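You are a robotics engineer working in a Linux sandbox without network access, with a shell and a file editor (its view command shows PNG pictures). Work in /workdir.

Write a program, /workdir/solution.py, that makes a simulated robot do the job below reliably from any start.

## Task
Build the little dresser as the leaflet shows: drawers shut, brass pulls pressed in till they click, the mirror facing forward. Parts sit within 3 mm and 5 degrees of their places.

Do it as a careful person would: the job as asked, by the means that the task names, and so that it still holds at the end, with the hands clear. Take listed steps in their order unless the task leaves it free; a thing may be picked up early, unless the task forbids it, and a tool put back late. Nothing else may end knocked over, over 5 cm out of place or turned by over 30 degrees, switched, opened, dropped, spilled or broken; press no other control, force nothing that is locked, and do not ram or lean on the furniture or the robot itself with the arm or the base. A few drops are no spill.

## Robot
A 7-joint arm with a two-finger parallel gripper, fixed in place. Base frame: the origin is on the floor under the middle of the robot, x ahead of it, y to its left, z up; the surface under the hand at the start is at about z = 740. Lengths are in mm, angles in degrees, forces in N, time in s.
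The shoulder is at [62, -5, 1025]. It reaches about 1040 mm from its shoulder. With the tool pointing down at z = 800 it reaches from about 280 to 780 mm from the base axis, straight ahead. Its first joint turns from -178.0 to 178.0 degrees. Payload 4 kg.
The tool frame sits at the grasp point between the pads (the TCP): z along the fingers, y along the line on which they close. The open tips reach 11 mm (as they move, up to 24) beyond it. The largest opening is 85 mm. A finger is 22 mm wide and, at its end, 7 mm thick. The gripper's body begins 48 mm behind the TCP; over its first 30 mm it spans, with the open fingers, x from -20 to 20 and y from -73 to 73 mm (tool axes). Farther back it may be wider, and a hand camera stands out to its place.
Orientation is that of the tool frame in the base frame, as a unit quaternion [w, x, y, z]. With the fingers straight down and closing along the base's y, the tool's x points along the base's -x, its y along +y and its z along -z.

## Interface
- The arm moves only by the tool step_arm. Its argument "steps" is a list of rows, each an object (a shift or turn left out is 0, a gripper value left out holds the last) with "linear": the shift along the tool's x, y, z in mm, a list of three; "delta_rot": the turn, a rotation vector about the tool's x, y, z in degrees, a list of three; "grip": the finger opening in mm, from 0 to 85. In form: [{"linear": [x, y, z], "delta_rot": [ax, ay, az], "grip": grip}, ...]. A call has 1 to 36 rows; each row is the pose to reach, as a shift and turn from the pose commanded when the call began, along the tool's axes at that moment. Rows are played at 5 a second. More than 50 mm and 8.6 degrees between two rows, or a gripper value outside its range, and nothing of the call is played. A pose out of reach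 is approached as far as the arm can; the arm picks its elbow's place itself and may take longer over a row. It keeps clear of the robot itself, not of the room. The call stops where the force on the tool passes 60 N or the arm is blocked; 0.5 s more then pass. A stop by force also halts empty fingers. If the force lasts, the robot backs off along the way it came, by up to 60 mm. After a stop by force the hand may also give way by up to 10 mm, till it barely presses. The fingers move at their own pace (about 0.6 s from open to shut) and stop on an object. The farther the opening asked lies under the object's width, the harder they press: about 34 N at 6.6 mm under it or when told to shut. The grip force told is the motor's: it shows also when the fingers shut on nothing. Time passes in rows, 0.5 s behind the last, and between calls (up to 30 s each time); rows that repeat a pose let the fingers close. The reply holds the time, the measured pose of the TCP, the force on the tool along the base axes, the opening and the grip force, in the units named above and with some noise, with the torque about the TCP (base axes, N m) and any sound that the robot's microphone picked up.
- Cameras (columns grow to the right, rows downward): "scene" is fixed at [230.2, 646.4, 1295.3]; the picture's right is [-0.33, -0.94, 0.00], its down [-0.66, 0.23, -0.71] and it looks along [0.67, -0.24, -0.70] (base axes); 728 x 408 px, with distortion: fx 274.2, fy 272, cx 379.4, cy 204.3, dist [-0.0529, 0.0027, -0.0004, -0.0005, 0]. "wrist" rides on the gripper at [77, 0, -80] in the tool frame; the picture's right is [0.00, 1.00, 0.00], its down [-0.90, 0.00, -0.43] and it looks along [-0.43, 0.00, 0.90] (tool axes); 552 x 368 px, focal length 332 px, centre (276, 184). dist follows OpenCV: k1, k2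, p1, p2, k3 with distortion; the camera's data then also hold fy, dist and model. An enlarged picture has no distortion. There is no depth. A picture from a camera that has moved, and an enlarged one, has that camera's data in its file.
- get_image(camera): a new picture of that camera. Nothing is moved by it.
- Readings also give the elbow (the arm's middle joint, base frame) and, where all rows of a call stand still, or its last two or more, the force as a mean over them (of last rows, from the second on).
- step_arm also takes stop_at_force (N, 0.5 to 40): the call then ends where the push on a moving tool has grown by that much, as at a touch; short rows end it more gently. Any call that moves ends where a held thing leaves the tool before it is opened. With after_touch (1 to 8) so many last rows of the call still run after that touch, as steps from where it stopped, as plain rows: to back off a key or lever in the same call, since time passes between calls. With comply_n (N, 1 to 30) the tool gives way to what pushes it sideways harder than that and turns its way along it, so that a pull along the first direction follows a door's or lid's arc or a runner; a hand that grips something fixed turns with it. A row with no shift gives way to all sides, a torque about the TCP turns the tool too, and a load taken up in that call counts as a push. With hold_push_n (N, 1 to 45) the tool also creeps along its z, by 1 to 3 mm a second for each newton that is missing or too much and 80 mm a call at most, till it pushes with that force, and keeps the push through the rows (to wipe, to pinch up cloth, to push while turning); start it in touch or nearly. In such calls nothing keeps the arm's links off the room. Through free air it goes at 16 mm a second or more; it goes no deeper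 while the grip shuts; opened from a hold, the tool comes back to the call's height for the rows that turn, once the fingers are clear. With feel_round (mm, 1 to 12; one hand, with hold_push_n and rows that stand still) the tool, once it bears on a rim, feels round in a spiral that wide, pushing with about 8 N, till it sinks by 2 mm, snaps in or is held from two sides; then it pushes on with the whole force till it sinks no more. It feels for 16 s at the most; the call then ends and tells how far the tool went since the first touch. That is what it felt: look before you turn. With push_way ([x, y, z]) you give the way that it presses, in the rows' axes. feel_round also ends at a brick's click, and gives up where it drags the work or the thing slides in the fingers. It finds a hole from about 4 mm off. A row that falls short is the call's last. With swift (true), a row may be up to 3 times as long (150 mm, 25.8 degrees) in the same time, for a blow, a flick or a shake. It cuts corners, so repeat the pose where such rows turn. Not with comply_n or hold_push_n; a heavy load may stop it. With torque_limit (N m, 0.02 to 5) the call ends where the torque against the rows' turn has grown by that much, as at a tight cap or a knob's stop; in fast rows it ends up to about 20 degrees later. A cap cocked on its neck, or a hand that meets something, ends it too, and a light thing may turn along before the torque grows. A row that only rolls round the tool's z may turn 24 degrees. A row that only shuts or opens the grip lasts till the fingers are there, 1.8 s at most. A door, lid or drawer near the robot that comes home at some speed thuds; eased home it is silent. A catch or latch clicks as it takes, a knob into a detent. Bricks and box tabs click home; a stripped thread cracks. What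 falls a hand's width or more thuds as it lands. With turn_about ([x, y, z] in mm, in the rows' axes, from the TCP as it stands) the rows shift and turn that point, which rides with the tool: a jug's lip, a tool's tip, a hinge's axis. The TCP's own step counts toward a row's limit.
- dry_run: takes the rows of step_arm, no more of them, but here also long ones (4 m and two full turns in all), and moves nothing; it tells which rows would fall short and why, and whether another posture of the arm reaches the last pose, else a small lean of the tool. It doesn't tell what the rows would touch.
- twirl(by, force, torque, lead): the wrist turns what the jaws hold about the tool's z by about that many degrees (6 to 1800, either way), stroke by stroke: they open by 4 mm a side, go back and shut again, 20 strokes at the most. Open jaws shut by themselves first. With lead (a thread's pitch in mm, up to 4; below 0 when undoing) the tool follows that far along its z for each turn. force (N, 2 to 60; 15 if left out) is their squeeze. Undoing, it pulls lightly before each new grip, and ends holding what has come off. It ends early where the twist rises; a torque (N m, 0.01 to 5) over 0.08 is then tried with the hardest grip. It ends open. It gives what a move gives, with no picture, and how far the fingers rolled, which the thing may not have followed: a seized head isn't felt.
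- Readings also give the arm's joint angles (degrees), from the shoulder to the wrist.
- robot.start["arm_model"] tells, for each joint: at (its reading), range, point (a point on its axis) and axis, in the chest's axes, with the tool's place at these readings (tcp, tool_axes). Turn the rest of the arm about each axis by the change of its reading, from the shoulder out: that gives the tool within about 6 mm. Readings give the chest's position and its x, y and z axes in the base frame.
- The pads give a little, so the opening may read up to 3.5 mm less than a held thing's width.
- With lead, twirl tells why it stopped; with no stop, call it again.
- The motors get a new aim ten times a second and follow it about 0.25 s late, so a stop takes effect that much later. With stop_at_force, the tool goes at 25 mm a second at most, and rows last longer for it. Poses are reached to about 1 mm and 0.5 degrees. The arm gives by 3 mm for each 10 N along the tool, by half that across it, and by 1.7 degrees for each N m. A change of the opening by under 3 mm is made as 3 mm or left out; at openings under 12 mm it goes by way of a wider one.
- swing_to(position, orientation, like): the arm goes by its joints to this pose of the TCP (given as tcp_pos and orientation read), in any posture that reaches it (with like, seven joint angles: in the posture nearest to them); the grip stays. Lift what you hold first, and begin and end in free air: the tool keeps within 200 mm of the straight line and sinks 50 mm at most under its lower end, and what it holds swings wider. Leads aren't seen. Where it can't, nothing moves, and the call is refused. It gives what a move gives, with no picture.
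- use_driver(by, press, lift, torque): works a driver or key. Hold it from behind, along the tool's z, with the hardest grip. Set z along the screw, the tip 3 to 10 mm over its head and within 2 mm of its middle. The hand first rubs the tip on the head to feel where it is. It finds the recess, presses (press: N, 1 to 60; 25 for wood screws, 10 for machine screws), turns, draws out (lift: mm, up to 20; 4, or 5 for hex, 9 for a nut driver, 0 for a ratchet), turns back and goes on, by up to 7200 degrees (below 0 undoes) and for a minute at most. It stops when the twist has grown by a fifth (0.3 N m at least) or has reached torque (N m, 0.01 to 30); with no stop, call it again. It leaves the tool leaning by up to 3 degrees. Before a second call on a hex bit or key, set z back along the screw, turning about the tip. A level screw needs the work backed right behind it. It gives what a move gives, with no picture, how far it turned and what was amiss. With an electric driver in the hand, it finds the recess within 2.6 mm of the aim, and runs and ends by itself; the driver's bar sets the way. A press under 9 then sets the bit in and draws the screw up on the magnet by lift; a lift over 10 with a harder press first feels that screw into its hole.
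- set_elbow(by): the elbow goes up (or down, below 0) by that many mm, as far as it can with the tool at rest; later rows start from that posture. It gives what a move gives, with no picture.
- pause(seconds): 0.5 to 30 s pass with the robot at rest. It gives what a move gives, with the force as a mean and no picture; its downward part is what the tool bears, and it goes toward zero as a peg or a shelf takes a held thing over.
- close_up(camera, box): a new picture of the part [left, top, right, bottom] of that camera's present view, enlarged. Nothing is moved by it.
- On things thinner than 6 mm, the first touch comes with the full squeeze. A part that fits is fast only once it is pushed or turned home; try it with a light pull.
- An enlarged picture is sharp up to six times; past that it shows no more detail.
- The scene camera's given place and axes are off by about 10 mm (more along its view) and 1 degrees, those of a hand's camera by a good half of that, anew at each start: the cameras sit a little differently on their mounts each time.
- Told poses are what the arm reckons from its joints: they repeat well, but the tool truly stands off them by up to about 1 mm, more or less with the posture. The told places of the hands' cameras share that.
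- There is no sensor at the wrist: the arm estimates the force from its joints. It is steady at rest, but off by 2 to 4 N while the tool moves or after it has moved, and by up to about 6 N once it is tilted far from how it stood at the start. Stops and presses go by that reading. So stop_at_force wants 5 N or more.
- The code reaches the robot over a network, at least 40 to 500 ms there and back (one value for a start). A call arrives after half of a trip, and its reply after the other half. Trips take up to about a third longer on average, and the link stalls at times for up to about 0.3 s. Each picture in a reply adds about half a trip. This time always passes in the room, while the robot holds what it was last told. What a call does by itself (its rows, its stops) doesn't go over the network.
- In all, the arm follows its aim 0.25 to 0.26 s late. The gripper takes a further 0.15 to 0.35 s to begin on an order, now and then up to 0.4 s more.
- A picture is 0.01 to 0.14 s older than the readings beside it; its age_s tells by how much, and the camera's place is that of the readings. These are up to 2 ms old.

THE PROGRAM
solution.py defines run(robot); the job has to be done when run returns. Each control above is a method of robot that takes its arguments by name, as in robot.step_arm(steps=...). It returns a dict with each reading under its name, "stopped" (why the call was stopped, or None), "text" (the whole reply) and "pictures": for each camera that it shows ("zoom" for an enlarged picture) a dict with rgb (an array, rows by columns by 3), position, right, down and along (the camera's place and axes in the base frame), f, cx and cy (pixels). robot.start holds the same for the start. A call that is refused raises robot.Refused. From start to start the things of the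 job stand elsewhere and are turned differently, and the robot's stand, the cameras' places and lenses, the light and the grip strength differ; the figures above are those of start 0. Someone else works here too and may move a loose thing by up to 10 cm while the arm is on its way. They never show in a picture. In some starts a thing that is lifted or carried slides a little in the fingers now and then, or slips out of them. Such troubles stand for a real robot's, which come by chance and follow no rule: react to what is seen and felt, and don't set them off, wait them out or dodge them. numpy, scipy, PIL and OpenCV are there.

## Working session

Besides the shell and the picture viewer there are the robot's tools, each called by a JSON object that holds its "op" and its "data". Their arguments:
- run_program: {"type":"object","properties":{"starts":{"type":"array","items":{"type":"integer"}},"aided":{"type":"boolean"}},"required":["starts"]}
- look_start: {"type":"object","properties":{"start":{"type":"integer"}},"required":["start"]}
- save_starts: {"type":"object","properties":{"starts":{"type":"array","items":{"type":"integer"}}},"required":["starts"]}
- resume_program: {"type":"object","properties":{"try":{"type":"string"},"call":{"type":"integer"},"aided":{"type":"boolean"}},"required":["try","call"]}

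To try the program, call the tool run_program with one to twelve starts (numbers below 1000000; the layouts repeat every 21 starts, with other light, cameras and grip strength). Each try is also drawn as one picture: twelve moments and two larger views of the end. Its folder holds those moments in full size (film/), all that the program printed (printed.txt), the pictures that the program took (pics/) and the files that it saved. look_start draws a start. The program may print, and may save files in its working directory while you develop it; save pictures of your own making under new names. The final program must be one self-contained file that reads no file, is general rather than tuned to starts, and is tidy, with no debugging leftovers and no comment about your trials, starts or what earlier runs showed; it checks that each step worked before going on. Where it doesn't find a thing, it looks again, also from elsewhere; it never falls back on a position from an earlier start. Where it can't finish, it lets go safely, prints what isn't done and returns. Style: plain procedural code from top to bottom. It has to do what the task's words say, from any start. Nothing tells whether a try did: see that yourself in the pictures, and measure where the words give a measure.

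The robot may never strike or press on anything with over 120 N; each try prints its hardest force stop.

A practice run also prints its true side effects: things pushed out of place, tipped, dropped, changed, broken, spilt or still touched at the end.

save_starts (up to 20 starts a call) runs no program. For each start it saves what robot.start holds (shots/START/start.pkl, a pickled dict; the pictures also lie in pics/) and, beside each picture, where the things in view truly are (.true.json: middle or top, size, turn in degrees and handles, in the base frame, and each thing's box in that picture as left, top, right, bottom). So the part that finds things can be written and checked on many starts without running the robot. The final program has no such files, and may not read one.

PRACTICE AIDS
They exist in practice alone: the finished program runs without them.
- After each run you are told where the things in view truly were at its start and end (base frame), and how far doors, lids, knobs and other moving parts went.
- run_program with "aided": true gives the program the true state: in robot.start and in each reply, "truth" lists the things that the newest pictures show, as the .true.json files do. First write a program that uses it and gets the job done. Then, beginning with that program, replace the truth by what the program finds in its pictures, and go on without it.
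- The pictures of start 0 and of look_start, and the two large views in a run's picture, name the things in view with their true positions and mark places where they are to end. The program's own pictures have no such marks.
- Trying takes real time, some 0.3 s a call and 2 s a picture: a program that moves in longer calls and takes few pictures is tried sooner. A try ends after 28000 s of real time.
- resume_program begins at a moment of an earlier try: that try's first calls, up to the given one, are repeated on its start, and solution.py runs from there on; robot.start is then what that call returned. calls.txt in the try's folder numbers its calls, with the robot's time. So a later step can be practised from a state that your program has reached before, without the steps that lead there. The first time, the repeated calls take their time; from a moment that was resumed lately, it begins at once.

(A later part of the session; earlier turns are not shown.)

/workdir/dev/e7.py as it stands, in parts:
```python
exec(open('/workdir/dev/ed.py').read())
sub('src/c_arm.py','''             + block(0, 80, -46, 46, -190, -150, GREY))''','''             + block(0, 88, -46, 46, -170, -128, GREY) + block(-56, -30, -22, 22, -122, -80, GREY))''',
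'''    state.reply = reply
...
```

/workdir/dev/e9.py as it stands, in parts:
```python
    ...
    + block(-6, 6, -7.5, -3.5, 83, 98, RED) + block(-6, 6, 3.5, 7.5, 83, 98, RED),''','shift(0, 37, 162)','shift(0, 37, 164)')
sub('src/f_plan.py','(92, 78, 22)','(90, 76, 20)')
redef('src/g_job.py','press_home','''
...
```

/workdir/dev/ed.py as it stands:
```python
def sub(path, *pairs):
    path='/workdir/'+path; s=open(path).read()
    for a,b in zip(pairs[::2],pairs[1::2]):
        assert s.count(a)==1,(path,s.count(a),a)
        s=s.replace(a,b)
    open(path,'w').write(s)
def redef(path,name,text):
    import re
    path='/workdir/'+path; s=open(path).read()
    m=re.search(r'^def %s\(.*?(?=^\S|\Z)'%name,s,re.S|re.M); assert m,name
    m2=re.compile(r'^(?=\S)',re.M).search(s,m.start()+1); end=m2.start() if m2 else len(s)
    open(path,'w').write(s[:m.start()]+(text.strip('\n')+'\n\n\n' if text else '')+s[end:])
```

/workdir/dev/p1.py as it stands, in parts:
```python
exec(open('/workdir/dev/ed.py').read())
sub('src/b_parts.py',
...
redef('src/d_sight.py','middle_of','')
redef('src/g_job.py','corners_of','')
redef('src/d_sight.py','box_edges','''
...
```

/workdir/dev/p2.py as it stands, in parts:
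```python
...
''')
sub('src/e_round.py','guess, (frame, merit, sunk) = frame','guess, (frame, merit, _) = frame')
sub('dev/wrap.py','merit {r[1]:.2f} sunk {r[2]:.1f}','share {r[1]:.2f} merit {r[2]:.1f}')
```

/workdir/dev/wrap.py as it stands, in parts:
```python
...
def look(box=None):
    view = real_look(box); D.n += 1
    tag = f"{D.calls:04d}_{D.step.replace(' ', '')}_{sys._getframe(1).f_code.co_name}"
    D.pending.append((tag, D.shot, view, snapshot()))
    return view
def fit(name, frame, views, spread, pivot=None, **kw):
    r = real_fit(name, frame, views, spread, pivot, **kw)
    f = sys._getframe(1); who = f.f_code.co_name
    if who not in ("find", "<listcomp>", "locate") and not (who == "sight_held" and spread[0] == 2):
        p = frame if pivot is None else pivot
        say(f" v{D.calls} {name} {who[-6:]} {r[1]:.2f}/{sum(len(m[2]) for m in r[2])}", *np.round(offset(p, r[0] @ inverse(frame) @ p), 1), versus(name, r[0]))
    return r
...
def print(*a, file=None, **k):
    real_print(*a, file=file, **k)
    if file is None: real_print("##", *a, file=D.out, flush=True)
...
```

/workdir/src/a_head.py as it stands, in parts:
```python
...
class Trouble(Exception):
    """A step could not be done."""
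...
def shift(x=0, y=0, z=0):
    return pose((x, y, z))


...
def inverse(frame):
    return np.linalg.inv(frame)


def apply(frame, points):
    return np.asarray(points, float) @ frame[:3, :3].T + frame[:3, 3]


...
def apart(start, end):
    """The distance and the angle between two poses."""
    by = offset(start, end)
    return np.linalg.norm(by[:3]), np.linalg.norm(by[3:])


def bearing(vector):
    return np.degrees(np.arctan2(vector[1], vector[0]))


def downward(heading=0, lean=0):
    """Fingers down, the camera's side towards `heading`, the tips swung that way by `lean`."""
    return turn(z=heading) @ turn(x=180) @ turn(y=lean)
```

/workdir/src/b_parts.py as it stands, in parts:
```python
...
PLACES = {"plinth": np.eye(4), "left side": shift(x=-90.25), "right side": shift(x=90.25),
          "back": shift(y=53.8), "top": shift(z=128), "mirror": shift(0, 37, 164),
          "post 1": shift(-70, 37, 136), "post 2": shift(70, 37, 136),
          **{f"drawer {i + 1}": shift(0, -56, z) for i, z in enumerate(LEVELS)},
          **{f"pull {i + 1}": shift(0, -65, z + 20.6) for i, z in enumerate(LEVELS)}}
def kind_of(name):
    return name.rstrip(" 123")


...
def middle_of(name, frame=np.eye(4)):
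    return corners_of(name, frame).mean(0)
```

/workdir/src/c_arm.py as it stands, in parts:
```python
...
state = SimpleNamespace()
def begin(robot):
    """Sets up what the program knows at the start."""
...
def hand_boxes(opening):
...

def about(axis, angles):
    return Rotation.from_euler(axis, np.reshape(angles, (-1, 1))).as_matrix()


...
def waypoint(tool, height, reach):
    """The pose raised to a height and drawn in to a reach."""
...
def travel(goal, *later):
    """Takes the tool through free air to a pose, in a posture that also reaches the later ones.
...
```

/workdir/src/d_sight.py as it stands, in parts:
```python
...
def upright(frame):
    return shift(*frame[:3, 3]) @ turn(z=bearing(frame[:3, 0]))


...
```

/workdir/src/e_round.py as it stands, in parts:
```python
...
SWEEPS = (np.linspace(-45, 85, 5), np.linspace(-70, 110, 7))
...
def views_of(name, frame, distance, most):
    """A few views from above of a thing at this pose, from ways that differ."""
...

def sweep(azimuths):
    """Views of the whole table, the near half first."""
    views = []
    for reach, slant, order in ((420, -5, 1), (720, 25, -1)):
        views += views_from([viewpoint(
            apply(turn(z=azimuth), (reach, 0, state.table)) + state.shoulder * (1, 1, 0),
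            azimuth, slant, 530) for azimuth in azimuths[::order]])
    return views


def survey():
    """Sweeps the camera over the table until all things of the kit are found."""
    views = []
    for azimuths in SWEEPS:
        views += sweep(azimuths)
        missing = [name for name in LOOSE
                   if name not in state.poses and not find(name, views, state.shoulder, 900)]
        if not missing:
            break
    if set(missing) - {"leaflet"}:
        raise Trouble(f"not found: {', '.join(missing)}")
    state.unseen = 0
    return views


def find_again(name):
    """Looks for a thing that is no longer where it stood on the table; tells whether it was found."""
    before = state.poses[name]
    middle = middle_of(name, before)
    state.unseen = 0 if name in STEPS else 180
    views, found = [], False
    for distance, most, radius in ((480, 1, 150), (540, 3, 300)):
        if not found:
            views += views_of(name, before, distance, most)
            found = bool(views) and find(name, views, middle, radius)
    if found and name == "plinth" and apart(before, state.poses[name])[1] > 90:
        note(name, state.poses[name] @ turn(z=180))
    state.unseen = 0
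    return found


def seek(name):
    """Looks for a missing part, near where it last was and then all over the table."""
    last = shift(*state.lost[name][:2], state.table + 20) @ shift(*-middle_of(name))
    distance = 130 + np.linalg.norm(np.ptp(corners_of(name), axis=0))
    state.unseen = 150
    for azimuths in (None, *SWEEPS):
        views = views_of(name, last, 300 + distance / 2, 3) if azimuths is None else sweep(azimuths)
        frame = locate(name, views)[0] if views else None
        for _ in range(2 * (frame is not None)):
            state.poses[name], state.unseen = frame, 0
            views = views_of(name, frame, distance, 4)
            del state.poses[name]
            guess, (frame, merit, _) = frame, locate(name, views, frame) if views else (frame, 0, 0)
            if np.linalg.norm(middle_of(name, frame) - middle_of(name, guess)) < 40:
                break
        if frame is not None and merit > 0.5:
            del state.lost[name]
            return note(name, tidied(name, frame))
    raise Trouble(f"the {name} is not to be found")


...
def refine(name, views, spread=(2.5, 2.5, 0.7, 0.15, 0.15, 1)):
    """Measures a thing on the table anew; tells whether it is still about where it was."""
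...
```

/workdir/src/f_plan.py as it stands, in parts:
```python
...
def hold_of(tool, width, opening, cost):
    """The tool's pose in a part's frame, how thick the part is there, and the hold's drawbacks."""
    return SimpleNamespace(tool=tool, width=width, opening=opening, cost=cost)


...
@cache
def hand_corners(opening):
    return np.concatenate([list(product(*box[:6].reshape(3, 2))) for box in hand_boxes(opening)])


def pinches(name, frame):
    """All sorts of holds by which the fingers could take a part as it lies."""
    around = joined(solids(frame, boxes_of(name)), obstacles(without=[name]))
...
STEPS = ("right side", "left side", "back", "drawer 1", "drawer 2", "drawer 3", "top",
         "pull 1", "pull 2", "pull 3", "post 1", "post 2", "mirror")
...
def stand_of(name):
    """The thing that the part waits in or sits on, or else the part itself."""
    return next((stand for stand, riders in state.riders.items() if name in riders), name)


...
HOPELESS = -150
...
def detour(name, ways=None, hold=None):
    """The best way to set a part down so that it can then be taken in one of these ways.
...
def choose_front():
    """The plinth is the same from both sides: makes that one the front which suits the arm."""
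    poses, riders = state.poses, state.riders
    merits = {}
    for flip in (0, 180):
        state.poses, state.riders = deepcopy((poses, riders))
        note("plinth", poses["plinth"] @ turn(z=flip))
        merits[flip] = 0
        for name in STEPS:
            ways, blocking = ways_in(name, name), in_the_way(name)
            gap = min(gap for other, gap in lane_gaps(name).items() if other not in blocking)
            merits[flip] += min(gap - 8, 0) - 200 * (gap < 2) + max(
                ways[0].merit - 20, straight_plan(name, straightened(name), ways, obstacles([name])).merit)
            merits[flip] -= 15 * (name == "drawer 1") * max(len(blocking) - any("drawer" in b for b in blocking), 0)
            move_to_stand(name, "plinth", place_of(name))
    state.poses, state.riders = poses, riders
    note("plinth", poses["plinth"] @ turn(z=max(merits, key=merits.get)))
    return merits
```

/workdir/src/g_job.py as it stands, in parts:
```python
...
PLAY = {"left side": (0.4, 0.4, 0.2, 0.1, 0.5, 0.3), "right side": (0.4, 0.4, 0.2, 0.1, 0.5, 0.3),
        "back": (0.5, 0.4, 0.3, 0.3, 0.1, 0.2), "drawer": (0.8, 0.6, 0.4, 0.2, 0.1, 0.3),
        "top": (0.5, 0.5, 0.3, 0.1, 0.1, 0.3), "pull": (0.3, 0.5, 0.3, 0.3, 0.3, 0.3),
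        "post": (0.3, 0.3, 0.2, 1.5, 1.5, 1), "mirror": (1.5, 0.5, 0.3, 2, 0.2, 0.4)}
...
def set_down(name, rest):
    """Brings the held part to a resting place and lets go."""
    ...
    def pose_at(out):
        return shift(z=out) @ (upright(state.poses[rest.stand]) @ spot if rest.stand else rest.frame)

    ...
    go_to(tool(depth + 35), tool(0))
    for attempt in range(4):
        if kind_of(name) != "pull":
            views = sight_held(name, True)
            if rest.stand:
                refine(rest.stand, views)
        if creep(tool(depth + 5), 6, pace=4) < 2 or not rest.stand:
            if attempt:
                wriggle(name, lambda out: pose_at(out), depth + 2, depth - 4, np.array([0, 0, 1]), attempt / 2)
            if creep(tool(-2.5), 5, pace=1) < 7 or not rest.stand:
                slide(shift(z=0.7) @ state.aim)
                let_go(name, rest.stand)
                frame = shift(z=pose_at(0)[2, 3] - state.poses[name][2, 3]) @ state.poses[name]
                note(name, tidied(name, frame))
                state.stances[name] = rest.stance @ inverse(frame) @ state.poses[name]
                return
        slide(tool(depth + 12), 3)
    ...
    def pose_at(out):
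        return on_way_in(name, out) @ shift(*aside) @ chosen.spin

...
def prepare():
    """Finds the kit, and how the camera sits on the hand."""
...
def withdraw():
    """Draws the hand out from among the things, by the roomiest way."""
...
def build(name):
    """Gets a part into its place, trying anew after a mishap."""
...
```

```bash
cd /workdir; cat > dev/e1.py <<'EOF'
exec(open('/workdir/dev/ed.py').read())
sub('src/e_round.py',
'''def sweep(azimuths):''',
'''def keep_above(height):
    """Lifts the hand over a height above the table and keeps it there, since things stand unseen."""
    state.unseen = 0
    if height and apply(state.aim, hand_corners(state.opening))[:, 2].min() < state.table + height + 20:
        plain = shift(*state.aim[:3, 3]) @ downward(bearing(state.aim[:3, 3] - state.shoulder))
        for tool, reach in product((state.aim, plain), (700, 550, 450)):
            if travel(waypoint(tool, state.table + height + 100, reach)):
                break
    state.unseen = height


def sweep(azimuths):''',
'''    state.unseen = 0 if name in STEPS else 180
''','''    keep_above(0 if name in STEPS else 180)
''',
'''    state.unseen = 150
    for azimuths in (None, *SWEEPS):
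''','''    for azimuths in (None, *SWEEPS):
        keep_above(150)
''',
'merit > 0.5:','share > 0.3:',
'guess, (frame, merit, _) = frame','guess, (frame, share, _) = frame',
'''    raise Trouble(f"the {name} is not to be found")''','''    state.unseen = 0
    raise Trouble(f"the {name} is not to be found")''')
sub('src/f_plan.py','''@cache
def hand_corners(opening):
    return np.concatenate([list(product(*box[:6].reshape(3, 2))) for box in hand_boxes(opening)])


''','','''
    return merits''','')
sub('src/c_arm.py','''def about(axis, angles):''','''@cache
def hand_corners(opening):
    return np.concatenate([list(product(*box[:6].reshape(3, 2))) for box in hand_boxes(opening)])


def about(axis, angles):''')
sub('src/g_job.py','lambda out: pose_at(out)','pose_at')
redef('src/g_job.py','run','''
def inspect():
    """Takes the hand clear of the dresser and tells which parts do not show in their places."""
    keep_above(200)
    state.unseen = 0
    views = views_of("plinth", shift(z=90) @ state.poses["plinth"], 400, 3)
    refine("plinth", views)
    amiss = []
    for name in STEPS:
        place = upright(state.poses["plinth"]) @ PLACES[name]
        if kind_of(name) != "pull":
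            frame = fit(name, state.poses[name], views, np.maximum(PLAY[kind_of(name)], 0.7))[0]
            if np.linalg.norm(middle_of(name, frame) - middle_of(name, place)) > 3 or apart(frame, place)[1] > 5:
                amiss.append(name)
    return amiss


def give_up():
    """Sets down what is held, if that can be done, and takes the hand out of the way."""
    try:
        withdraw()
        if state.held:
            put_aside()
        keep_above(200)
    except Trouble as trouble:
        print(f"While clearing away: {trouble}.")


def run(robot):
    begin(robot)
    try:
        prepare()
        for name in STEPS:
            build(name)
        amiss = inspect()
        print(f"Not quite in place: {', '.join(amiss)}." if amiss else "The dresser is built.")
    except Trouble as trouble:
        left = [name for name in STEPS if stand_of(name) != "plinth"]
        print(f"Stopped, since {trouble}. Not put in: {', '.join(left)}.")
        give_up()
''')
redef('src/g_job.py','recover','''
def put_aside():
    """Sets the held part down where it can be taken again."""
    look()
    chosen = detour(state.held, hold=hold_of(inverse(state.grasp), state.hold.width, state.hold.opening, 0))
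    if chosen.merit < HOPELESS:
        raise Trouble(f"there is no place to set the {state.held} down")
    set_down(state.held, chosen.rest)


def recover():
    """Empties the hand, finds what is missing, and measures the things on the table anew."""
    withdraw()
    if state.held:
        put_aside()
    for name in list(state.lost):
        seek(name)
    views = views_of("plinth", state.poses["plinth"], 450, 2)
    if not refine("plinth", views, (6, 6, 0.5, 0.1, 0.1, 3)) and not find_again("plinth"):
        raise Trouble("the dresser is not to be found")
''')
EOF
python3 dev/e1.py && python3 dev/mk.py noov; nproc; free -g | head -2; df -h /workdir | tail -1; du -sh runs
```

```text
2257 lines
2
               total        used        free      shared  buff/cache   available
Mem:               3           0           3           0           0           3
/dev/vda        252G  3.1G   79G   4% /
1.6G	runs
```

{"op": "run_program", "data": {"starts": [105,106,107,108,109,110,111,112,113,114,115,116], "aided": true}}

```text
start 105: the program ran to its end; ended at 3986 s after 1637 calls; force stops 0; side effects: none; picture: runs/024_start105/film.png
truly, at the start (base frame, mm): dresser plinth middle [467.0, 202.0, 751.0], turned 93.0 degrees; left dresser side middle [593.0, 455.0, 821.0], turned -99.0 degrees; right dresser side middle [584.0, 398.0, 821.0], turned -99.0 degrees; back panel middle [601.0, 526.0, 810.0], turned -9.0 degrees; little drawer middle [344.0, -77.0, 760.0], turned -102.0 degrees; little drawer middle [505.0, -41.0, 760.0], turned -95.0 degrees; little drawer middle [435.0, -303.0, 760.0], turned -168.0 degrees; dresser top middle [370.0, 519.0, 758.0], turned 82.0 degrees; mirror post middle [602.0, -209.0, 793.0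], turned -114.0 degrees; mirror post middle [582.0, -254.0, 793.0], turned -114.0 degrees; framed mirror middle [611.0, 585.0, 796.0], turned -9.0 degrees; brass pull middle [617.0, 44.0, 755.0], turned -91.0 degrees; brass pull middle [616.0, 4.0, 755.0], turned -91.0 degrees; brass pull middle [615.0, -36.0, 755.0], turned -91.0 degrees; post holder middle [592.0, -232.0, 748.0], turned -114.0 degrees
truly, at the end (base frame, mm): dresser plinth middle [467.0, 202.0, 751.0], turned 93.0 degrees; left dresser side middle [467.0, 116.0, 822.0], turned 93.0 degrees; right dresser side middle [459.0, 289.0, 822.0], turned 93.0 degrees; back panel middle [413.0, 201.0, 825.0], turned 93.0 degrees; little drawer middle [476.0, 203.0, 866.0], turned 93.0 degrees; little drawer middle [476.0, 202.0, 824.0], turned 93.0 degrees; dresser top middle [467.0, 202.0, 908.0], turned 93.0 degrees; mirror post middle [602.0, -209.0, 793.0], turned -114.0 degrees; mirror post middle [582.0, -254.0, 793.0], turned -114.0 degrees; framed mirror middle [611.0, 585.0, 796.0], turned -9.0 degrees; brass pull middle [535.0, 205.0, 825.0], turned 93.0 degrees; brass pull middle [535.0, 206.0, 867.0], turned 93.0 degrees
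At the pull 3: the pull 3 does not show in its place.
At the pull 3: the pull 3 is not to be found.
At the pull 3: the pull 3 is not to be found.
At the pull 3: the pull 3 is not to be found.
At the pull 3: the pull 3 is not to be found.
At the pull 3: the pull 3 is not to be found.
At the pull 3: the pull 3 is not to be found.
At the pull 3: the pull 3 is not to be found.
At the pull 3: the pull 3 is not to be found.
At the pull 3: the pull 3 is not to be found.
At the pull 3: the pull 3 is not to be found.
Stopped, since the pull 3 could not be put in. Not put in: pull 3, post 1, post 2, mirror.
calls 1637 real 7900 s

start 106: the program ran to its end; ended at 2729 s after 1093 calls; force stops 0; side effects: none; picture: runs/024_start106/film.png
truly, at the start (base frame, mm): dresser plinth middle [497.0, 19.0, 751.0], turned -81.0 degrees; left dresser side middle [569.0, 271.0, 821.0], turned -103.0 degrees; right dresser side middle [556.0, 215.0, 821.0], turned -103.0 degrees; back panel middle [584.0, 341.0, 810.0], turned -13.0 degrees; little drawer middle [328.0, -227.0, 760.0], turned -82.0 degrees; little drawer middle [507.0, -218.0, 760.0], turned -96.0 degrees; little drawer middle [383.0, -423.0, 760.0], turned 177.0 degrees; dresser top middle [355.0, 272.0, 758.0], turned -92.0 degrees; mirror post middle [630.0, -272.0, 793.0], turned -104.0 degrees; mirror post middle [617.0, -321.0, 793.0], turned -104.0 degrees; framed mirror middle [597.0, 399.0, 796.0], turned -13.0 degrees; brass pull middle [665.0, -126.0, 755.0], turned -96.0 degrees; brass pull middle [661.0, -166.0, 755.0], turned -96.0 degrees; brass pull middle [657.0, -206.0, 755.0], turned -96.0 degrees; post holder middle [624.0, -296.0, 748.0], turned -104.0 degrees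; knob holder middle [661.0, -166.0, 746.0], turned -96.0 degrees
truly, at the end (base frame, mm): dresser plinth middle [497.0, 19.0, 751.0], turned -81.0 degrees; left dresser side middle [505.0, -68.0, 822.0], turned 99.0 degrees; right dresser side middle [479.0, 104.0, 822.0], turned 99.0 degrees; back panel middle [443.0, 11.0, 825.0], turned 99.0 degrees; little drawer middle [505.0, 19.0, 824.0], turned 99.0 degrees; little drawer middle [506.0, 21.0, 782.0], turned 99.0 degrees; dresser top middle [495.0, 19.0, 908.0], turned 99.0 degrees; mirror post middle [448.0, 83.0, 947.0], turned -81.0 degrees; mirror post middle [469.0, -56.0, 947.0], turned -81.0 degrees; framed mirror middle [459.0, 15.0, 976.0], turned 99.0 degrees; brass pull middle [564.0, 28.0, 825.0], turned -81.0 degrees; brass pull middle [564.0, 28.0, 867.0], turned -82.0 degrees; dresser leaflet middle [815.0, -78.0, 873.0], turned -92.0 degrees; knob holder middle [662.0, -166.0, 746.0], turned -95.0 degrees; post holder middle [624.0, -296.0, 748.0], turned -104.0 degrees
At the drawer 1: the drawer 1 does not go into its place.
At the pull 1: the pull 1 slipped out of the fingers.
At the pull 1: the pull 1 slipped out of the fingers.
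At the pull 1: the pull 1 slipped out of the fingers.
At the pull 1: the pull 1 slipped out of the fingers.
At the pull 1: the pull 1 slipped out of the fingers.
At the pull 2: the pull 2 has slid in the fingers.
At the pull 2: the pull 2 slipped out of the fingers.
At the pull 2: the pull 2 slipped out of the fingers.
At the pull 3: the pull 3 slipped out of the fingers.
The dresser is built.
calls 1093 real 4312 s

start 107: the program ran to its end; ended at 1477 s after 609 calls; force stops 0; side effects: none; picture: runs/024_start107/film.png
truly, at the start (base frame, mm): dresser plinth middle [303.0, 479.0, 751.0], turned -136.0 degrees; left dresser side middle [251.0, 694.0, 821.0], turned -49.0 degrees; right dresser side middle [288.0, 651.0, 821.0], turned -49.0 degrees; back panel middle [203.0, 747.0, 810.0], turned 41.0 degrees; little drawer middle [379.0, 246.0, 760.0], turned -44.0 degrees; little drawer middle [499.0, 327.0, 760.0], turned -50.0 degrees; little drawer middle [635.0, 156.0, 760.0], turned -170.0 degrees; dresser top middle [-17.0, 646.0, 758.0], turned 134.0 degrees; mirror post middle [637.0, 406.0, 793.0], turned -53.0 degrees; mirror post middle [667.0, 366.0, 793.0], turned -53.0 degrees; framed mirror middle [163.0, 792.0, 796.0], turned 41.0 degrees; brass pull middle [480.0, 571.0, 755.0], turned -50.0 degrees; brass pull middle [505.0, 540.0, 755.0], turned -50.0 degrees; brass pull middle [531.0, 510.0, 755.0], turned -50.0 degrees; knob holder middle [505.0, 540.0, 746.0], turned -50.0 degrees
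truly, at the end (base frame, mm): dresser plinth middle [303.0, 479.0, 751.0], turned -136.0 degrees; left dresser side middle [238.0, 422.0, 822.0], turned 44.0 degrees; right dresser side middle [362.0, 543.0, 822.0], turned 44.0 degrees; back panel middle [265.0, 518.0, 825.0], turned 44.0 degrees; little drawer middle [309.0, 473.0, 866.0], turned 44.0 degrees; little drawer middle [310.0, 473.0, 782.0], turned 44.0 degrees; little drawer middle [310.0, 474.0, 824.0], turned 44.0 degrees; dresser top middle [302.0, 480.0, 908.0], turned 44.0 degrees; mirror post middle [327.0, 555.0, 947.0], turned 44.0 degrees; mirror post middle [226.0, 457.0, 947.0], turned -136.0 degrees; framed mirror middle [277.0, 507.0, 976.0], turned 44.0 degrees; brass pull middle [351.0, 431.0, 783.0], turned 44.0 degrees; brass pull middle [351.0, 431.0, 825.0], turned 44.0 degrees; brass pull middle [351.0, 431.0, 867.0], turned 44.0 degrees; knob holder middle [505.0, 540.0, 746.0], turned -50.0 degrees; dresser leaflet middle [674.0, 601.0, 873.0], turned -49.0 degrees
At the pull 1: no clear way for the arm.
At the pull 2: the pull 2 slipped out of the fingers.
The dresser is built.
calls 608 real 2330 s

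start 108: the program ran to its end; ended at 1574 s after 723 calls; force stops 0; side effects: none; picture: runs/024_start108/film.png
truly, at the start (base frame, mm): dresser plinth middle [249.0, 360.0, 751.0], turned -146.0 degrees; left dresser side middle [222.0, 691.0, 821.0], turned -46.0 degrees; right dresser side middle [261.0, 650.0, 821.0], turned -46.0 degrees; back panel middle [171.0, 741.0, 810.0], turned 44.0 degrees; little drawer middle [359.0, 176.0, 760.0], turned -44.0 degrees; little drawer middle [492.0, 297.0, 760.0], turned -47.0 degrees; little drawer middle [619.0, 68.0, 760.0], turned -149.0 degrees; dresser top middle [62.0, 507.0, 758.0], turned 140.0 degrees; mirror post middle [615.0, 385.0, 793.0], turned -53.0 degrees; mirror post middle [645.0, 345.0, 793.0], turned -53.0 degrees; framed mirror middle [129.0, 784.0, 796.0], turned 44.0 degrees; brass pull middle [498.0, 497.0, 755.0], turned -52.0 degrees; brass pull middle [523.0, 466.0, 755.0], turned -52.0 degrees; brass pull middle [548.0, 434.0, 755.0], turned -52.0 degrees; knob holder middle [523.0, 466.0, 746.0], turned -52.0 degrees; post holder middle [630.0, 365.0, 748.0], turned -53.0 degrees
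truly, at the end (base frame, mm): dresser plinth middle [249.0, 360.0, 751.0], turned -146.0 degrees; left dresser side middle [175.0, 315.0, 822.0], turned 34.0 degrees; right dresser side middle [319.0, 411.0, 822.0], turned 34.0 degrees; back panel middle [220.0, 405.0, 825.0], turned 34.0 degrees; little drawer middle [254.0, 352.0, 866.0], turned 34.0 degrees; little drawer middle [254.0, 353.0, 782.0], turned 34.0 degrees; little drawer middle [254.0, 352.0, 824.0], turned 34.0 degrees; dresser top middle [248.0, 360.0, 908.0], turned 34.0 degrees; mirror post middle [615.0, 385.0, 793.0], turned -53.0 degrees; mirror post middle [645.0, 345.0, 793.0], turned -53.0 degrees; framed mirror middle [129.0, 784.0, 796.0], turned 44.0 degrees; brass pull middle [287.0, 304.0, 783.0], turned 34.0 degrees; brass pull middle [356.0, 219.0, 748.0], turned 1.0 degrees; brass pull middle [548.0, 434.0, 755.0], turned -51.0 degrees; post holder middle [630.0, 365.0, 748.0], turned -53.0 degrees; knob holder middle [523.0, 465.0, 746.0], turned -51.0 degrees
At the pull 2: the pull 2 has slid in the fingers.
At the pull 2: the pull 2 has slid in the fingers.
At the pull 2: the pull 2 has slid in the fingers.
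At the pull 2: the pull 2 has slid in the fingers.
At the pull 2: the pull 2 has slid in the fingers.
At the pull 2: the pull 2 has slid in the fingers.
At the pull 2: the pull 2 has slid in the fingers.
At the pull 2: the pull 2 has slid in the fingers.
At the pull 2: the pull 2 has slid in the fingers.
At the pull 2: the pull 2 has slid in the fingers.
At the pull 2: the pull 2 has slid in the fingers.
Stopped, since the pull 2 could not be put in. Not put in: pull 2, pull 3, post 1, post 2, mirror.
calls 722 real 2388 s

start 109: the program ran to its end; ended at 1145 s after 486 calls; force stops 0; side effects: none; picture: runs/024_start109/film.png
truly, at the start (base frame, mm): dresser plinth middle [285.0, 329.0, 751.0], turned -86.0 degrees; left dresser side middle [192.0, 634.0, 821.0], turned -70.0 degrees; right dresser side middle [211.0, 580.0, 821.0], turned -70.0 degrees; back panel middle [166.0, 701.0, 810.0], turned 20.0 degrees; little drawer middle [435.0, 136.0, 760.0], turned -46.0 degrees; little drawer middle [559.0, 236.0, 760.0], turned -49.0 degrees; little drawer middle [670.0, 36.0, 760.0], turned -120.0 degrees; dresser top middle [31.0, 490.0, 758.0], turned 137.0 degrees; mirror post middle [719.0, 242.0, 793.0], turned -40.0 degrees; mirror post middle [757.0, 211.0, 793.0], turned -40.0 degrees; framed mirror middle [146.0, 757.0, 796.0], turned 20.0 degrees; brass pull middle [560.0, 452.0, 755.0], turned -74.0 degrees; brass pull middle [571.0, 413.0, 755.0], turned -74.0 degrees; brass pull middle [582.0, 375.0, 755.0], turned -74.0 degrees; knob holder middle [571.0, 413.0, 746.0], turned -74.0 degrees; post holder middle [738.0, 227.0, 748.0], turned -40.0 degrees
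truly, at the end (base frame, mm): dresser plinth middle [285.0, 329.0, 751.0], turned -86.0 degrees; right dresser side middle [274.0, 415.0, 822.0], turned 94.0 degrees; little drawer middle [293.0, 329.0, 866.0], turned 94.0 degrees; little drawer middle [294.0, 329.0, 782.0], turned 94.0 degrees; little drawer middle [293.0, 329.0, 824.0], turned 94.0 degrees; dresser top middle [283.0, 329.0, 908.0], turned 94.0 degrees; mirror post middle [251.0, 257.0, 947.0], turned 94.0 degrees; mirror post middle [242.0, 397.0, 947.0], turned 94.0 degrees; framed mirror middle [247.0, 327.0, 976.0], turned 94.0 degrees; brass pull middle [353.0, 333.0, 783.0], turned 94.0 degrees; brass pull middle [353.0, 333.0, 825.0], turned 94.0 degrees; brass pull middle [353.0, 333.0, 867.0], turned 94.0 degrees; knob holder middle [571.0, 413.0, 746.0], turned -74.0 degrees
The dresser is built.
calls 485 real 1994 s

start 110: the program ran to its end; ended at 1311 s after 535 calls; force stops 0; side effects: none; picture: runs/024_start110/film.png
truly, at the start (base frame, mm): dresser plinth middle [432.0, -27.0, 751.0], turned 25.0 degrees; left dresser side middle [567.0, 210.0, 821.0], turned -95.0 degrees; right dresser side middle [563.0, 153.0, 821.0], turned -95.0 degrees; back panel middle [571.0, 281.0, 810.0], turned -5.0 degrees; little drawer middle [318.0, -283.0, 760.0], turned -89.0 degrees; little drawer middle [479.0, -275.0, 760.0], turned -97.0 degrees; little drawer middle [465.0, -477.0, 760.0], turned 172.0 degrees; dresser top middle [345.0, 332.0, 758.0], turned 79.0 degrees; mirror post middle [670.0, -283.0, 793.0], turned -60.0 degrees; mirror post middle [695.0, -326.0, 793.0], turned -60.0 degrees; framed mirror middle [576.0, 341.0, 796.0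], turned -5.0 degrees; brass pull middle [695.0, -117.0, 755.0], turned -114.0 degrees; brass pull middle [679.0, -154.0, 755.0], turned -114.0 degrees; brass pull middle [662.0, -190.0, 755.0], turned -114.0 degrees; knob holder middle [679.0, -154.0, 746.0], turned -114.0 degrees; post holder middle [683.0, -304.0, 748.0], turned -60.0 degrees
truly, at the end (base frame, mm): dresser plinth middle [432.0, -25.0, 751.0], turned 26.0 degrees; left dresser side middle [352.0, -59.0, 822.0], turned 26.0 degrees; right dresser side middle [508.0, 17.0, 822.0], turned 26.0 degrees; back panel middle [409.0, 24.0, 825.0], turned 26.0 degrees; little drawer middle [435.0, -33.0, 866.0], turned 26.0 degrees; little drawer middle [437.0, -32.0, 782.0], turned 26.0 degrees; little drawer middle [436.0, -32.0, 824.0], turned 26.0 degrees; dresser top middle [431.0, -24.0, 908.0], turned 26.0 degrees; mirror post middle [352.0, -21.0, 947.0], turned -154.0 degrees; mirror post middle [477.0, 41.0, 947.0], turned -154.0 degrees; framed mirror middle [415.0, 10.0, 976.0], turned 26.0 degrees; brass pull middle [463.0, -86.0, 783.0], turned 26.0 degrees; brass pull middle [462.0, -86.0, 825.0], turned 26.0 degrees; brass pull middle [462.0, -86.0, 867.0], turned 26.0 degrees; knob holder middle [678.0, -153.0, 746.0], turned -114.0 degrees
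At the pull 1: the pull 1 slipped out of the fingers.
The dresser is built.
calls 535 real 2183 s

start 111: the program ran to its end; ended at 1256 s after 548 calls; force stops 0; side effects: none; picture: runs/024_start111/film.png
truly, at the start (base frame, mm): dresser plinth middle [551.0, 84.0, 751.0], turned 172.0 degrees; left dresser side middle [574.0, 307.0, 821.0], turned -109.0 degrees; right dresser side middle [555.0, 253.0, 821.0], turned -109.0 degrees; back panel middle [595.0, 375.0, 810.0], turned -19.0 degrees; little drawer middle [360.0, -106.0, 760.0], turned -90.0 degrees; little drawer middle [514.0, -232.0, 760.0], turned -90.0 degrees; little drawer middle [448.0, -424.0, 760.0], turned -163.0 degrees; dresser top middle [348.0, 307.0, 758.0], turned 79.0 degrees; mirror post middle [622.0, -269.0, 793.0], turned -88.0 degrees; mirror post middle [624.0, -319.0, 793.0], turned -88.0 degrees; framed mirror middle [615.0, 432.0, 796.0], turned -19.0 degrees; brass pull middle [626.0, -60.0, 755.0], turned -94.0 degrees; brass pull middle [623.0, -100.0, 755.0], turned -94.0 degrees; brass pull middle [620.0, -140.0, 755.0], turned -94.0 degrees; knob holder middle [623.0, -100.0, 746.0], turned -94.0 degrees; post holder middle [623.0, -294.0, 748.0], turned -88.0 degrees
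truly, at the end (base frame, mm): dresser plinth middle [551.0, 84.0, 751.0], turned 172.0 degrees; left dresser side middle [636.0, 68.0, 822.0], turned 172.0 degrees; right dresser side middle [465.0, 91.0, 822.0], turned 172.0 degrees; back panel middle [543.0, 31.0, 825.0], turned 172.0 degrees; little drawer middle [551.0, 93.0, 866.0], turned 172.0 degrees; little drawer middle [553.0, 93.0, 824.0], turned 172.0 degrees; little drawer middle [551.0, 93.0, 782.0], turned 172.0 degrees; dresser top middle [551.0, 83.0, 908.0], turned 172.0 degrees; mirror post middle [616.0, 37.0, 947.0], turned 173.0 degrees; mirror post middle [476.0, 55.0, 947.0], turned 172.0 degrees; framed mirror middle [547.0, 45.0, 976.0], turned 172.0 degrees; brass pull middle [559.0, 151.0, 783.0], turned 172.0 degrees; brass pull middle [561.0, 151.0, 825.0], turned 172.0 degrees; brass pull middle [559.0, 151.0, 867.0], turned 172.0 degrees; dresser leaflet middle [826.0, -72.0, 873.0], turned -88.0 degrees; knob holder middle [623.0, -100.0, 746.0], turned -94.0 degrees
The dresser is built.
calls 548 real 2336 s

start 112: the program ran to its end; ended at 1310 s after 506 calls; force stops 0; side effects: none; picture: runs/024_start112/film.png
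truly, at the start (base frame, mm): dresser plinth middle [518.0, 188.0, 751.0], turned 175.0 degrees; left dresser side middle [570.0, 404.0, 821.0], turned -82.0 degrees; right dresser side middle [578.0, 348.0, 821.0], turned -82.0 degrees; back panel middle [558.0, 474.0, 810.0], turned 8.0 degrees; little drawer middle [360.0, -43.0, 760.0], turned -89.0 degrees; little drawer middle [506.0, -28.0, 760.0], turned -90.0 degrees; little drawer middle [385.0, -289.0, 760.0], turned 179.0 degrees; dresser top middle [344.0, 483.0, 758.0], turned -97.0 degrees; mirror post middle [587.0, -166.0, 793.0], turned -123.0 degrees; mirror post middle [560.0, -208.0, 793.0], turned -123.0 degrees; framed mirror middle [550.0, 534.0, 796.0], turned 8.0 degrees; brass pull middle [677.0, 63.0, 755.0], turned -104.0 degrees; brass pull middle [667.0, 25.0, 755.0], turned -104.0 degrees; brass pull middle [657.0, -14.0, 755.0], turned -104.0 degrees; panel rack middle [563.0, 439.0, 750.0], turned -82.0 degrees
truly, at the end (base frame, mm): dresser plinth middle [518.0, 188.0, 751.0], turned 175.0 degrees; left dresser side middle [604.0, 176.0, 822.0], turned 175.0 degrees; right dresser side middle [431.0, 191.0, 822.0], turned 175.0 degrees; back panel middle [513.0, 134.0, 825.0], turned 175.0 degrees; dresser top middle [518.0, 187.0, 908.0], turned 175.0 degrees; mirror post middle [445.0, 155.0, 947.0], turned -4.0 degrees; mirror post middle [585.0, 144.0, 947.0], turned -4.0 degrees; framed mirror middle [517.0, 149.0, 976.0], turned 176.0 degrees; knob holder middle [667.0, 25.0, 746.0], turned -104.0 degrees; dresser leaflet middle [823.0, 236.0, 873.0], turned -93.0 degrees
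The dresser is built.
calls 506 real 2186 s

start 113: the program ran to its end; ended at 1126 s after 476 calls; force stops 0; side effects: none; picture: runs/024_start113/film.png
truly, at the start (base frame, mm): dresser plinth middle [566.0, 59.0, 751.0], turned 176.0 degrees; left dresser side middle [586.0, 248.0, 821.0], turned -84.0 degrees; right dresser side middle [592.0, 191.0, 821.0], turned -84.0 degrees; back panel middle [576.0, 319.0, 810.0], turned 6.0 degrees; little drawer middle [340.0, -138.0, 760.0], turned -83.0 degrees; little drawer middle [490.0, -193.0, 760.0], turned -87.0 degrees; little drawer middle [388.0, -384.0, 760.0], turned 168.0 degrees; dresser top middle [367.0, 287.0, 758.0], turned -100.0 degrees; mirror post middle [696.0, -311.0, 793.0], turned -124.0 degrees; mirror post middle [668.0, -352.0, 793.0], turned -124.0 degrees; framed mirror middle [570.0, 378.0, 796.0], turned 6.0 degrees; brass pull middle [671.0, -143.0, 755.0], turned -113.0 degrees; brass pull middle [655.0, -180.0, 755.0], turned -113.0 degrees; brass pull middle [640.0, -217.0, 755.0], turned -113.0 degrees; knob holder middle [655.0, -180.0, 746.0], turned -113.0 degrees; panel rack middle [580.0, 283.0, 750.0], turned -84.0 degrees
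truly, at the end (base frame, mm): dresser plinth middle [566.0, 59.0, 751.0], turned 176.0 degrees; left dresser side middle [480.0, 69.0, 822.0], turned -4.0 degrees; little drawer middle [565.0, 50.0, 866.0], turned -4.0 degrees; little drawer middle [565.0, 50.0, 782.0], turned -4.0 degrees; little drawer middle [566.0, 50.0, 824.0], turned -4.0 degrees; dresser top middle [566.0, 60.0, 908.0], turned -4.0 degrees; mirror post middle [499.0, 102.0, 947.0], turned -4.0 degrees; mirror post middle [639.0, 92.0, 947.0], turned -3.0 degrees; framed mirror middle [570.0, 97.0, 976.0], turned -4.0 degrees; brass pull middle [561.0, -9.0, 783.0], turned -4.0 degrees; brass pull middle [562.0, -9.0, 825.0], turned -4.0 degrees; brass pull middle [561.0, -9.0, 867.0], turned -4.0 degrees; dresser leaflet middle [830.0, 52.0, 873.0], turned -92.0 degrees; knob holder middle [655.0, -180.0, 746.0], turned -113.0 degrees
The dresser is built.
calls 476 real 1967 s

start 114: the program ran to its end; ended at 3623 s after 1428 calls; force stops 0; side effects: none; picture: runs/024_start114/film.png
truly, at the start (base frame, mm): dresser plinth middle [455.0, -28.0, 751.0], turned -74.0 degrees; left dresser side middle [556.0, 212.0, 821.0], turned -92.0 degrees; right dresser side middle [555.0, 156.0, 821.0], turned -92.0 degrees; back panel middle [556.0, 284.0, 810.0], turned -2.0 degrees; little drawer middle [326.0, -275.0, 760.0], turned -88.0 degrees; little drawer middle [494.0, -275.0, 760.0], turned -87.0 degrees; little drawer middle [454.0, -477.0, 760.0], turned -165.0 degrees; dresser top middle [332.0, 230.0, 758.0], turned -88.0 degrees; mirror post middle [675.0, -339.0, 793.0], turned -85.0 degrees; mirror post middle [680.0, -388.0, 793.0], turned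 -85.0 degrees; framed mirror middle [558.0, 344.0, 796.0], turned -2.0 degrees; brass pull middle [604.0, -119.0, 755.0], turned -99.0 degrees; brass pull middle [598.0, -159.0, 755.0], turned -99.0 degrees; brass pull middle [592.0, -198.0, 755.0], turned -99.0 degrees; knob holder middle [598.0, -159.0, 746.0], turned -99.0 degrees; post holder middle [677.0, -364.0, 748.0], turned -85.0 degrees
truly, at the end (base frame, mm): dresser plinth middle [455.0, -28.0, 751.0], turned -74.0 degrees; left dresser side middle [475.0, -113.0, 822.0], turned 106.0 degrees; right dresser side middle [428.0, 54.0, 822.0], turned 106.0 degrees; back panel middle [404.0, -43.0, 825.0], turned 106.0 degrees; little drawer middle [464.0, -27.0, 866.0], turned 106.0 degrees; little drawer middle [465.0, -27.0, 824.0], turned 106.0 degrees; little drawer middle [464.0, -26.0, 782.0], turned 106.0 degrees; dresser top middle [455.0, -29.0, 908.0], turned 106.0 degrees; mirror post middle [675.0, -339.0, 793.0], turned -85.0 degrees; mirror post middle [680.0, -388.0, 793.0], turned -85.0 degrees; framed mirror middle [558.0, 344.0, 796.0], turned -2.0 degrees; brass pull middle [521.0, -10.0, 783.0], turned 106.0 degrees
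At the drawer 3: the drawer 3 slipped out of the fingers.
At the top: the top slipped out of the fingers.
At the pull 2: the pull 2 slipped out of the fingers.
At the pull 2: the pull 2 is not to be found.
At the pull 2: the pull 2 is not to be found.
At the pull 2: the pull 2 is not to be found.
At the pull 2: the pull 2 is not to be found.
At the pull 2: the pull 2 is not to be found.
At the pull 2: the pull 2 is not to be found.
At the pull 2: the pull 2 is not to be found.
At the pull 2: the pull 2 is not to be found.
At the pull 2: the pull 2 is not to be found.
At the pull 2: the pull 2 is not to be found.
At the pull 2: the pull 2 is not to be found.
Stopped, since the pull 2 could not be put in. Not put in: pull 2, pull 3, post 1, post 2, mirror.
calls 1428 real 7736 s

start 115: the program ran to its end; ended at 1058 s after 465 calls; force stops 0; side effects: none; picture: runs/024_start115/film.png
truly, at the start (base frame, mm): dresser plinth middle [283.0, 408.0, 751.0], turned 40.0 degrees; left dresser side middle [210.0, 646.0, 821.0], turned -39.0 degrees; right dresser side middle [254.0, 610.0, 821.0], turned -39.0 degrees; back panel middle [153.0, 690.0, 810.0], turned 51.0 degrees; little drawer middle [409.0, 165.0, 760.0], turned -48.0 degrees; little drawer middle [512.0, 265.0, 760.0], turned -38.0 degrees; little drawer middle [620.0, 125.0, 760.0], turned -136.0 degrees; dresser top middle [41.0, 512.0, 758.0], turned -51.0 degrees; mirror post middle [663.0, 302.0, 793.0], turned -61.0 degrees; mirror post middle [687.0, 258.0, 793.0], turned -61.0 degrees; framed mirror middle [107.0, 728.0, 796.0], turned 51.0 degrees; brass pull middle [491.0, 468.0, 755.0], turned -45.0 degrees; brass pull middle [519.0, 440.0, 755.0], turned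 -45.0 degrees; brass pull middle [547.0, 411.0, 755.0], turned -45.0 degrees; panel rack middle [181.0, 667.0, 750.0], turned -39.0 degrees
truly, at the end (base frame, mm): dresser plinth middle [283.0, 408.0, 751.0], turned 40.0 degrees; left dresser side middle [214.0, 356.0, 822.0], turned 40.0 degrees; right dresser side middle [347.0, 467.0, 822.0], turned 40.0 degrees; back panel middle [249.0, 450.0, 825.0], turned 40.0 degrees; little drawer middle [289.0, 401.0, 782.0], turned 40.0 degrees; little drawer middle [289.0, 402.0, 824.0], turned 40.0 degrees; dresser top middle [283.0, 408.0, 908.0], turned 40.0 degrees; mirror post middle [663.0, 302.0, 793.0], turned -61.0 degrees; mirror post middle [687.0, 258.0, 793.0], turned -61.0 degrees; framed mirror middle [107.0, 728.0, 796.0], turned 51.0 degrees; brass pull middle [327.0, 356.0, 783.0], turned 40.0 degrees; brass pull middle [327.0, 356.0, 825.0], turned 40.0 degrees; brass pull middle [557.0, 421.0, 755.0], turned -37.0 degrees; panel rack middle [181.0, 667.0, 750.0], turned -39.0 degrees
At the pull 3: the pull 3 slipped out of the fingers.
At the pull 3: there is no way to take the pull 3.
At the pull 3: there is no way to take the pull 3.
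At the pull 3: there is no way to take the pull 3.
At the pull 3: there is no way to take the pull 3.
At the pull 3: there is no way to take the pull 3.
At the pull 3: there is no way to take the pull 3.
At the pull 3: there is no way to take the pull 3.
At the pull 3: there is no way to take the pull 3.
At the pull 3: there is no way to take the pull 3.
At the pull 3: there is no way to take the pull 3.
At the pull 3: there is no way to take the pull 3.
Stopped, since the pull 3 could not be put in. Not put in: pull 3, post 1, post 2, mirror.
calls 465 real 1758 s

start 116: the program ran to its end; ended at 1053 s after 434 calls; force stops 0; side effects: none; picture: runs/024_start116/film.png
truly, at the start (base frame, mm): dresser plinth middle [408.0, 158.0, 751.0], turned 15.0 degrees; left dresser side middle [608.0, 379.0, 821.0], turned -91.0 degrees; right dresser side middle [607.0, 322.0, 821.0], turned -91.0 degrees; back panel middle [607.0, 451.0, 810.0], turned -1.0 degrees; little drawer middle [346.0, -118.0, 760.0], turned -84.0 degrees; little drawer middle [497.0, -85.0, 760.0], turned -90.0 degrees; little drawer middle [417.0, -304.0, 760.0], turned -178.0 degrees; dresser top middle [394.0, 442.0, 758.0], turned -83.0 degrees; mirror post middle [605.0, -86.0, 793.0], turned -98.0 degrees; mirror post middle [598.0, -135.0, 793.0], turned -98.0 degrees; framed mirror middle [608.0, 511.0, 796.0], turned -1.0 degrees; brass pull middle [674.0, -1.0, 755.0], turned -91.0 degrees; brass pull middle [673.0, -41.0, 755.0], turned -91.0 degrees; brass pull middle [672.0, -81.0, 755.0], turned -91.0 degrees; post holder middle [602.0, -111.0, 748.0], turned -98.0 degrees; knob holder middle [673.0, -41.0, 746.0], turned -91.0 degrees
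truly, at the end (base frame, mm): dresser plinth middle [408.0, 158.0, 751.0], turned 15.0 degrees; left dresser side middle [492.0, 177.0, 822.0], turned -165.0 degrees; right dresser side middle [325.0, 131.0, 822.0], turned -165.0 degrees; back panel middle [423.0, 105.0, 825.0], turned -165.0 degrees; little drawer middle [405.0, 167.0, 866.0], turned -165.0 degrees; little drawer middle [405.0, 167.0, 782.0], turned -165.0 degrees; little drawer middle [406.0, 167.0, 824.0], turned -165.0 degrees; dresser top middle [408.0, 157.0, 908.0], turned -165.0 degrees; mirror post middle [605.0, -86.0, 793.0], turned -98.0 degrees; mirror post middle [598.0, -135.0, 793.0], turned -98.0 degrees; framed mirror middle [608.0, 511.0, 796.0], turned -1.0 degrees; brass pull middle [689.0, 0.0, 755.0], turned -100.0 degrees; brass pull middle [682.0, -40.0, 755.0], turned -102.0 degrees; brass pull middle [674.0, -80.0, 755.0], turned -101.0 degrees; panel rack middle [606.0, 415.0, 750.0], turned -91.0 degrees
At the pull 1: the fingers missed the pull 1.
At the pull 1: the fingers missed the pull 1.
At the pull 1: the fingers missed the pull 1.
At the pull 1: the pull 1 slipped out of the fingers.
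At the pull 1: there is no way to take the pull 1.
At the pull 1: there is no way to take the pull 1.
At the pull 1: there is no way to take the pull 1.
At the pull 1: there is no way to take the pull 1.
At the pull 1: there is no way to take the pull 1.
At the pull 1: there is no way to take the pull 1.
At the pull 1: there is no way to take the pull 1.
At the pull 1: there is no way to take the pull 1.
Stopped, since the pull 1 could not be put in. Not put in: pull 1, pull 2, pull 3, post 1, post 2, mirror.
calls 434 real 1822 s
```

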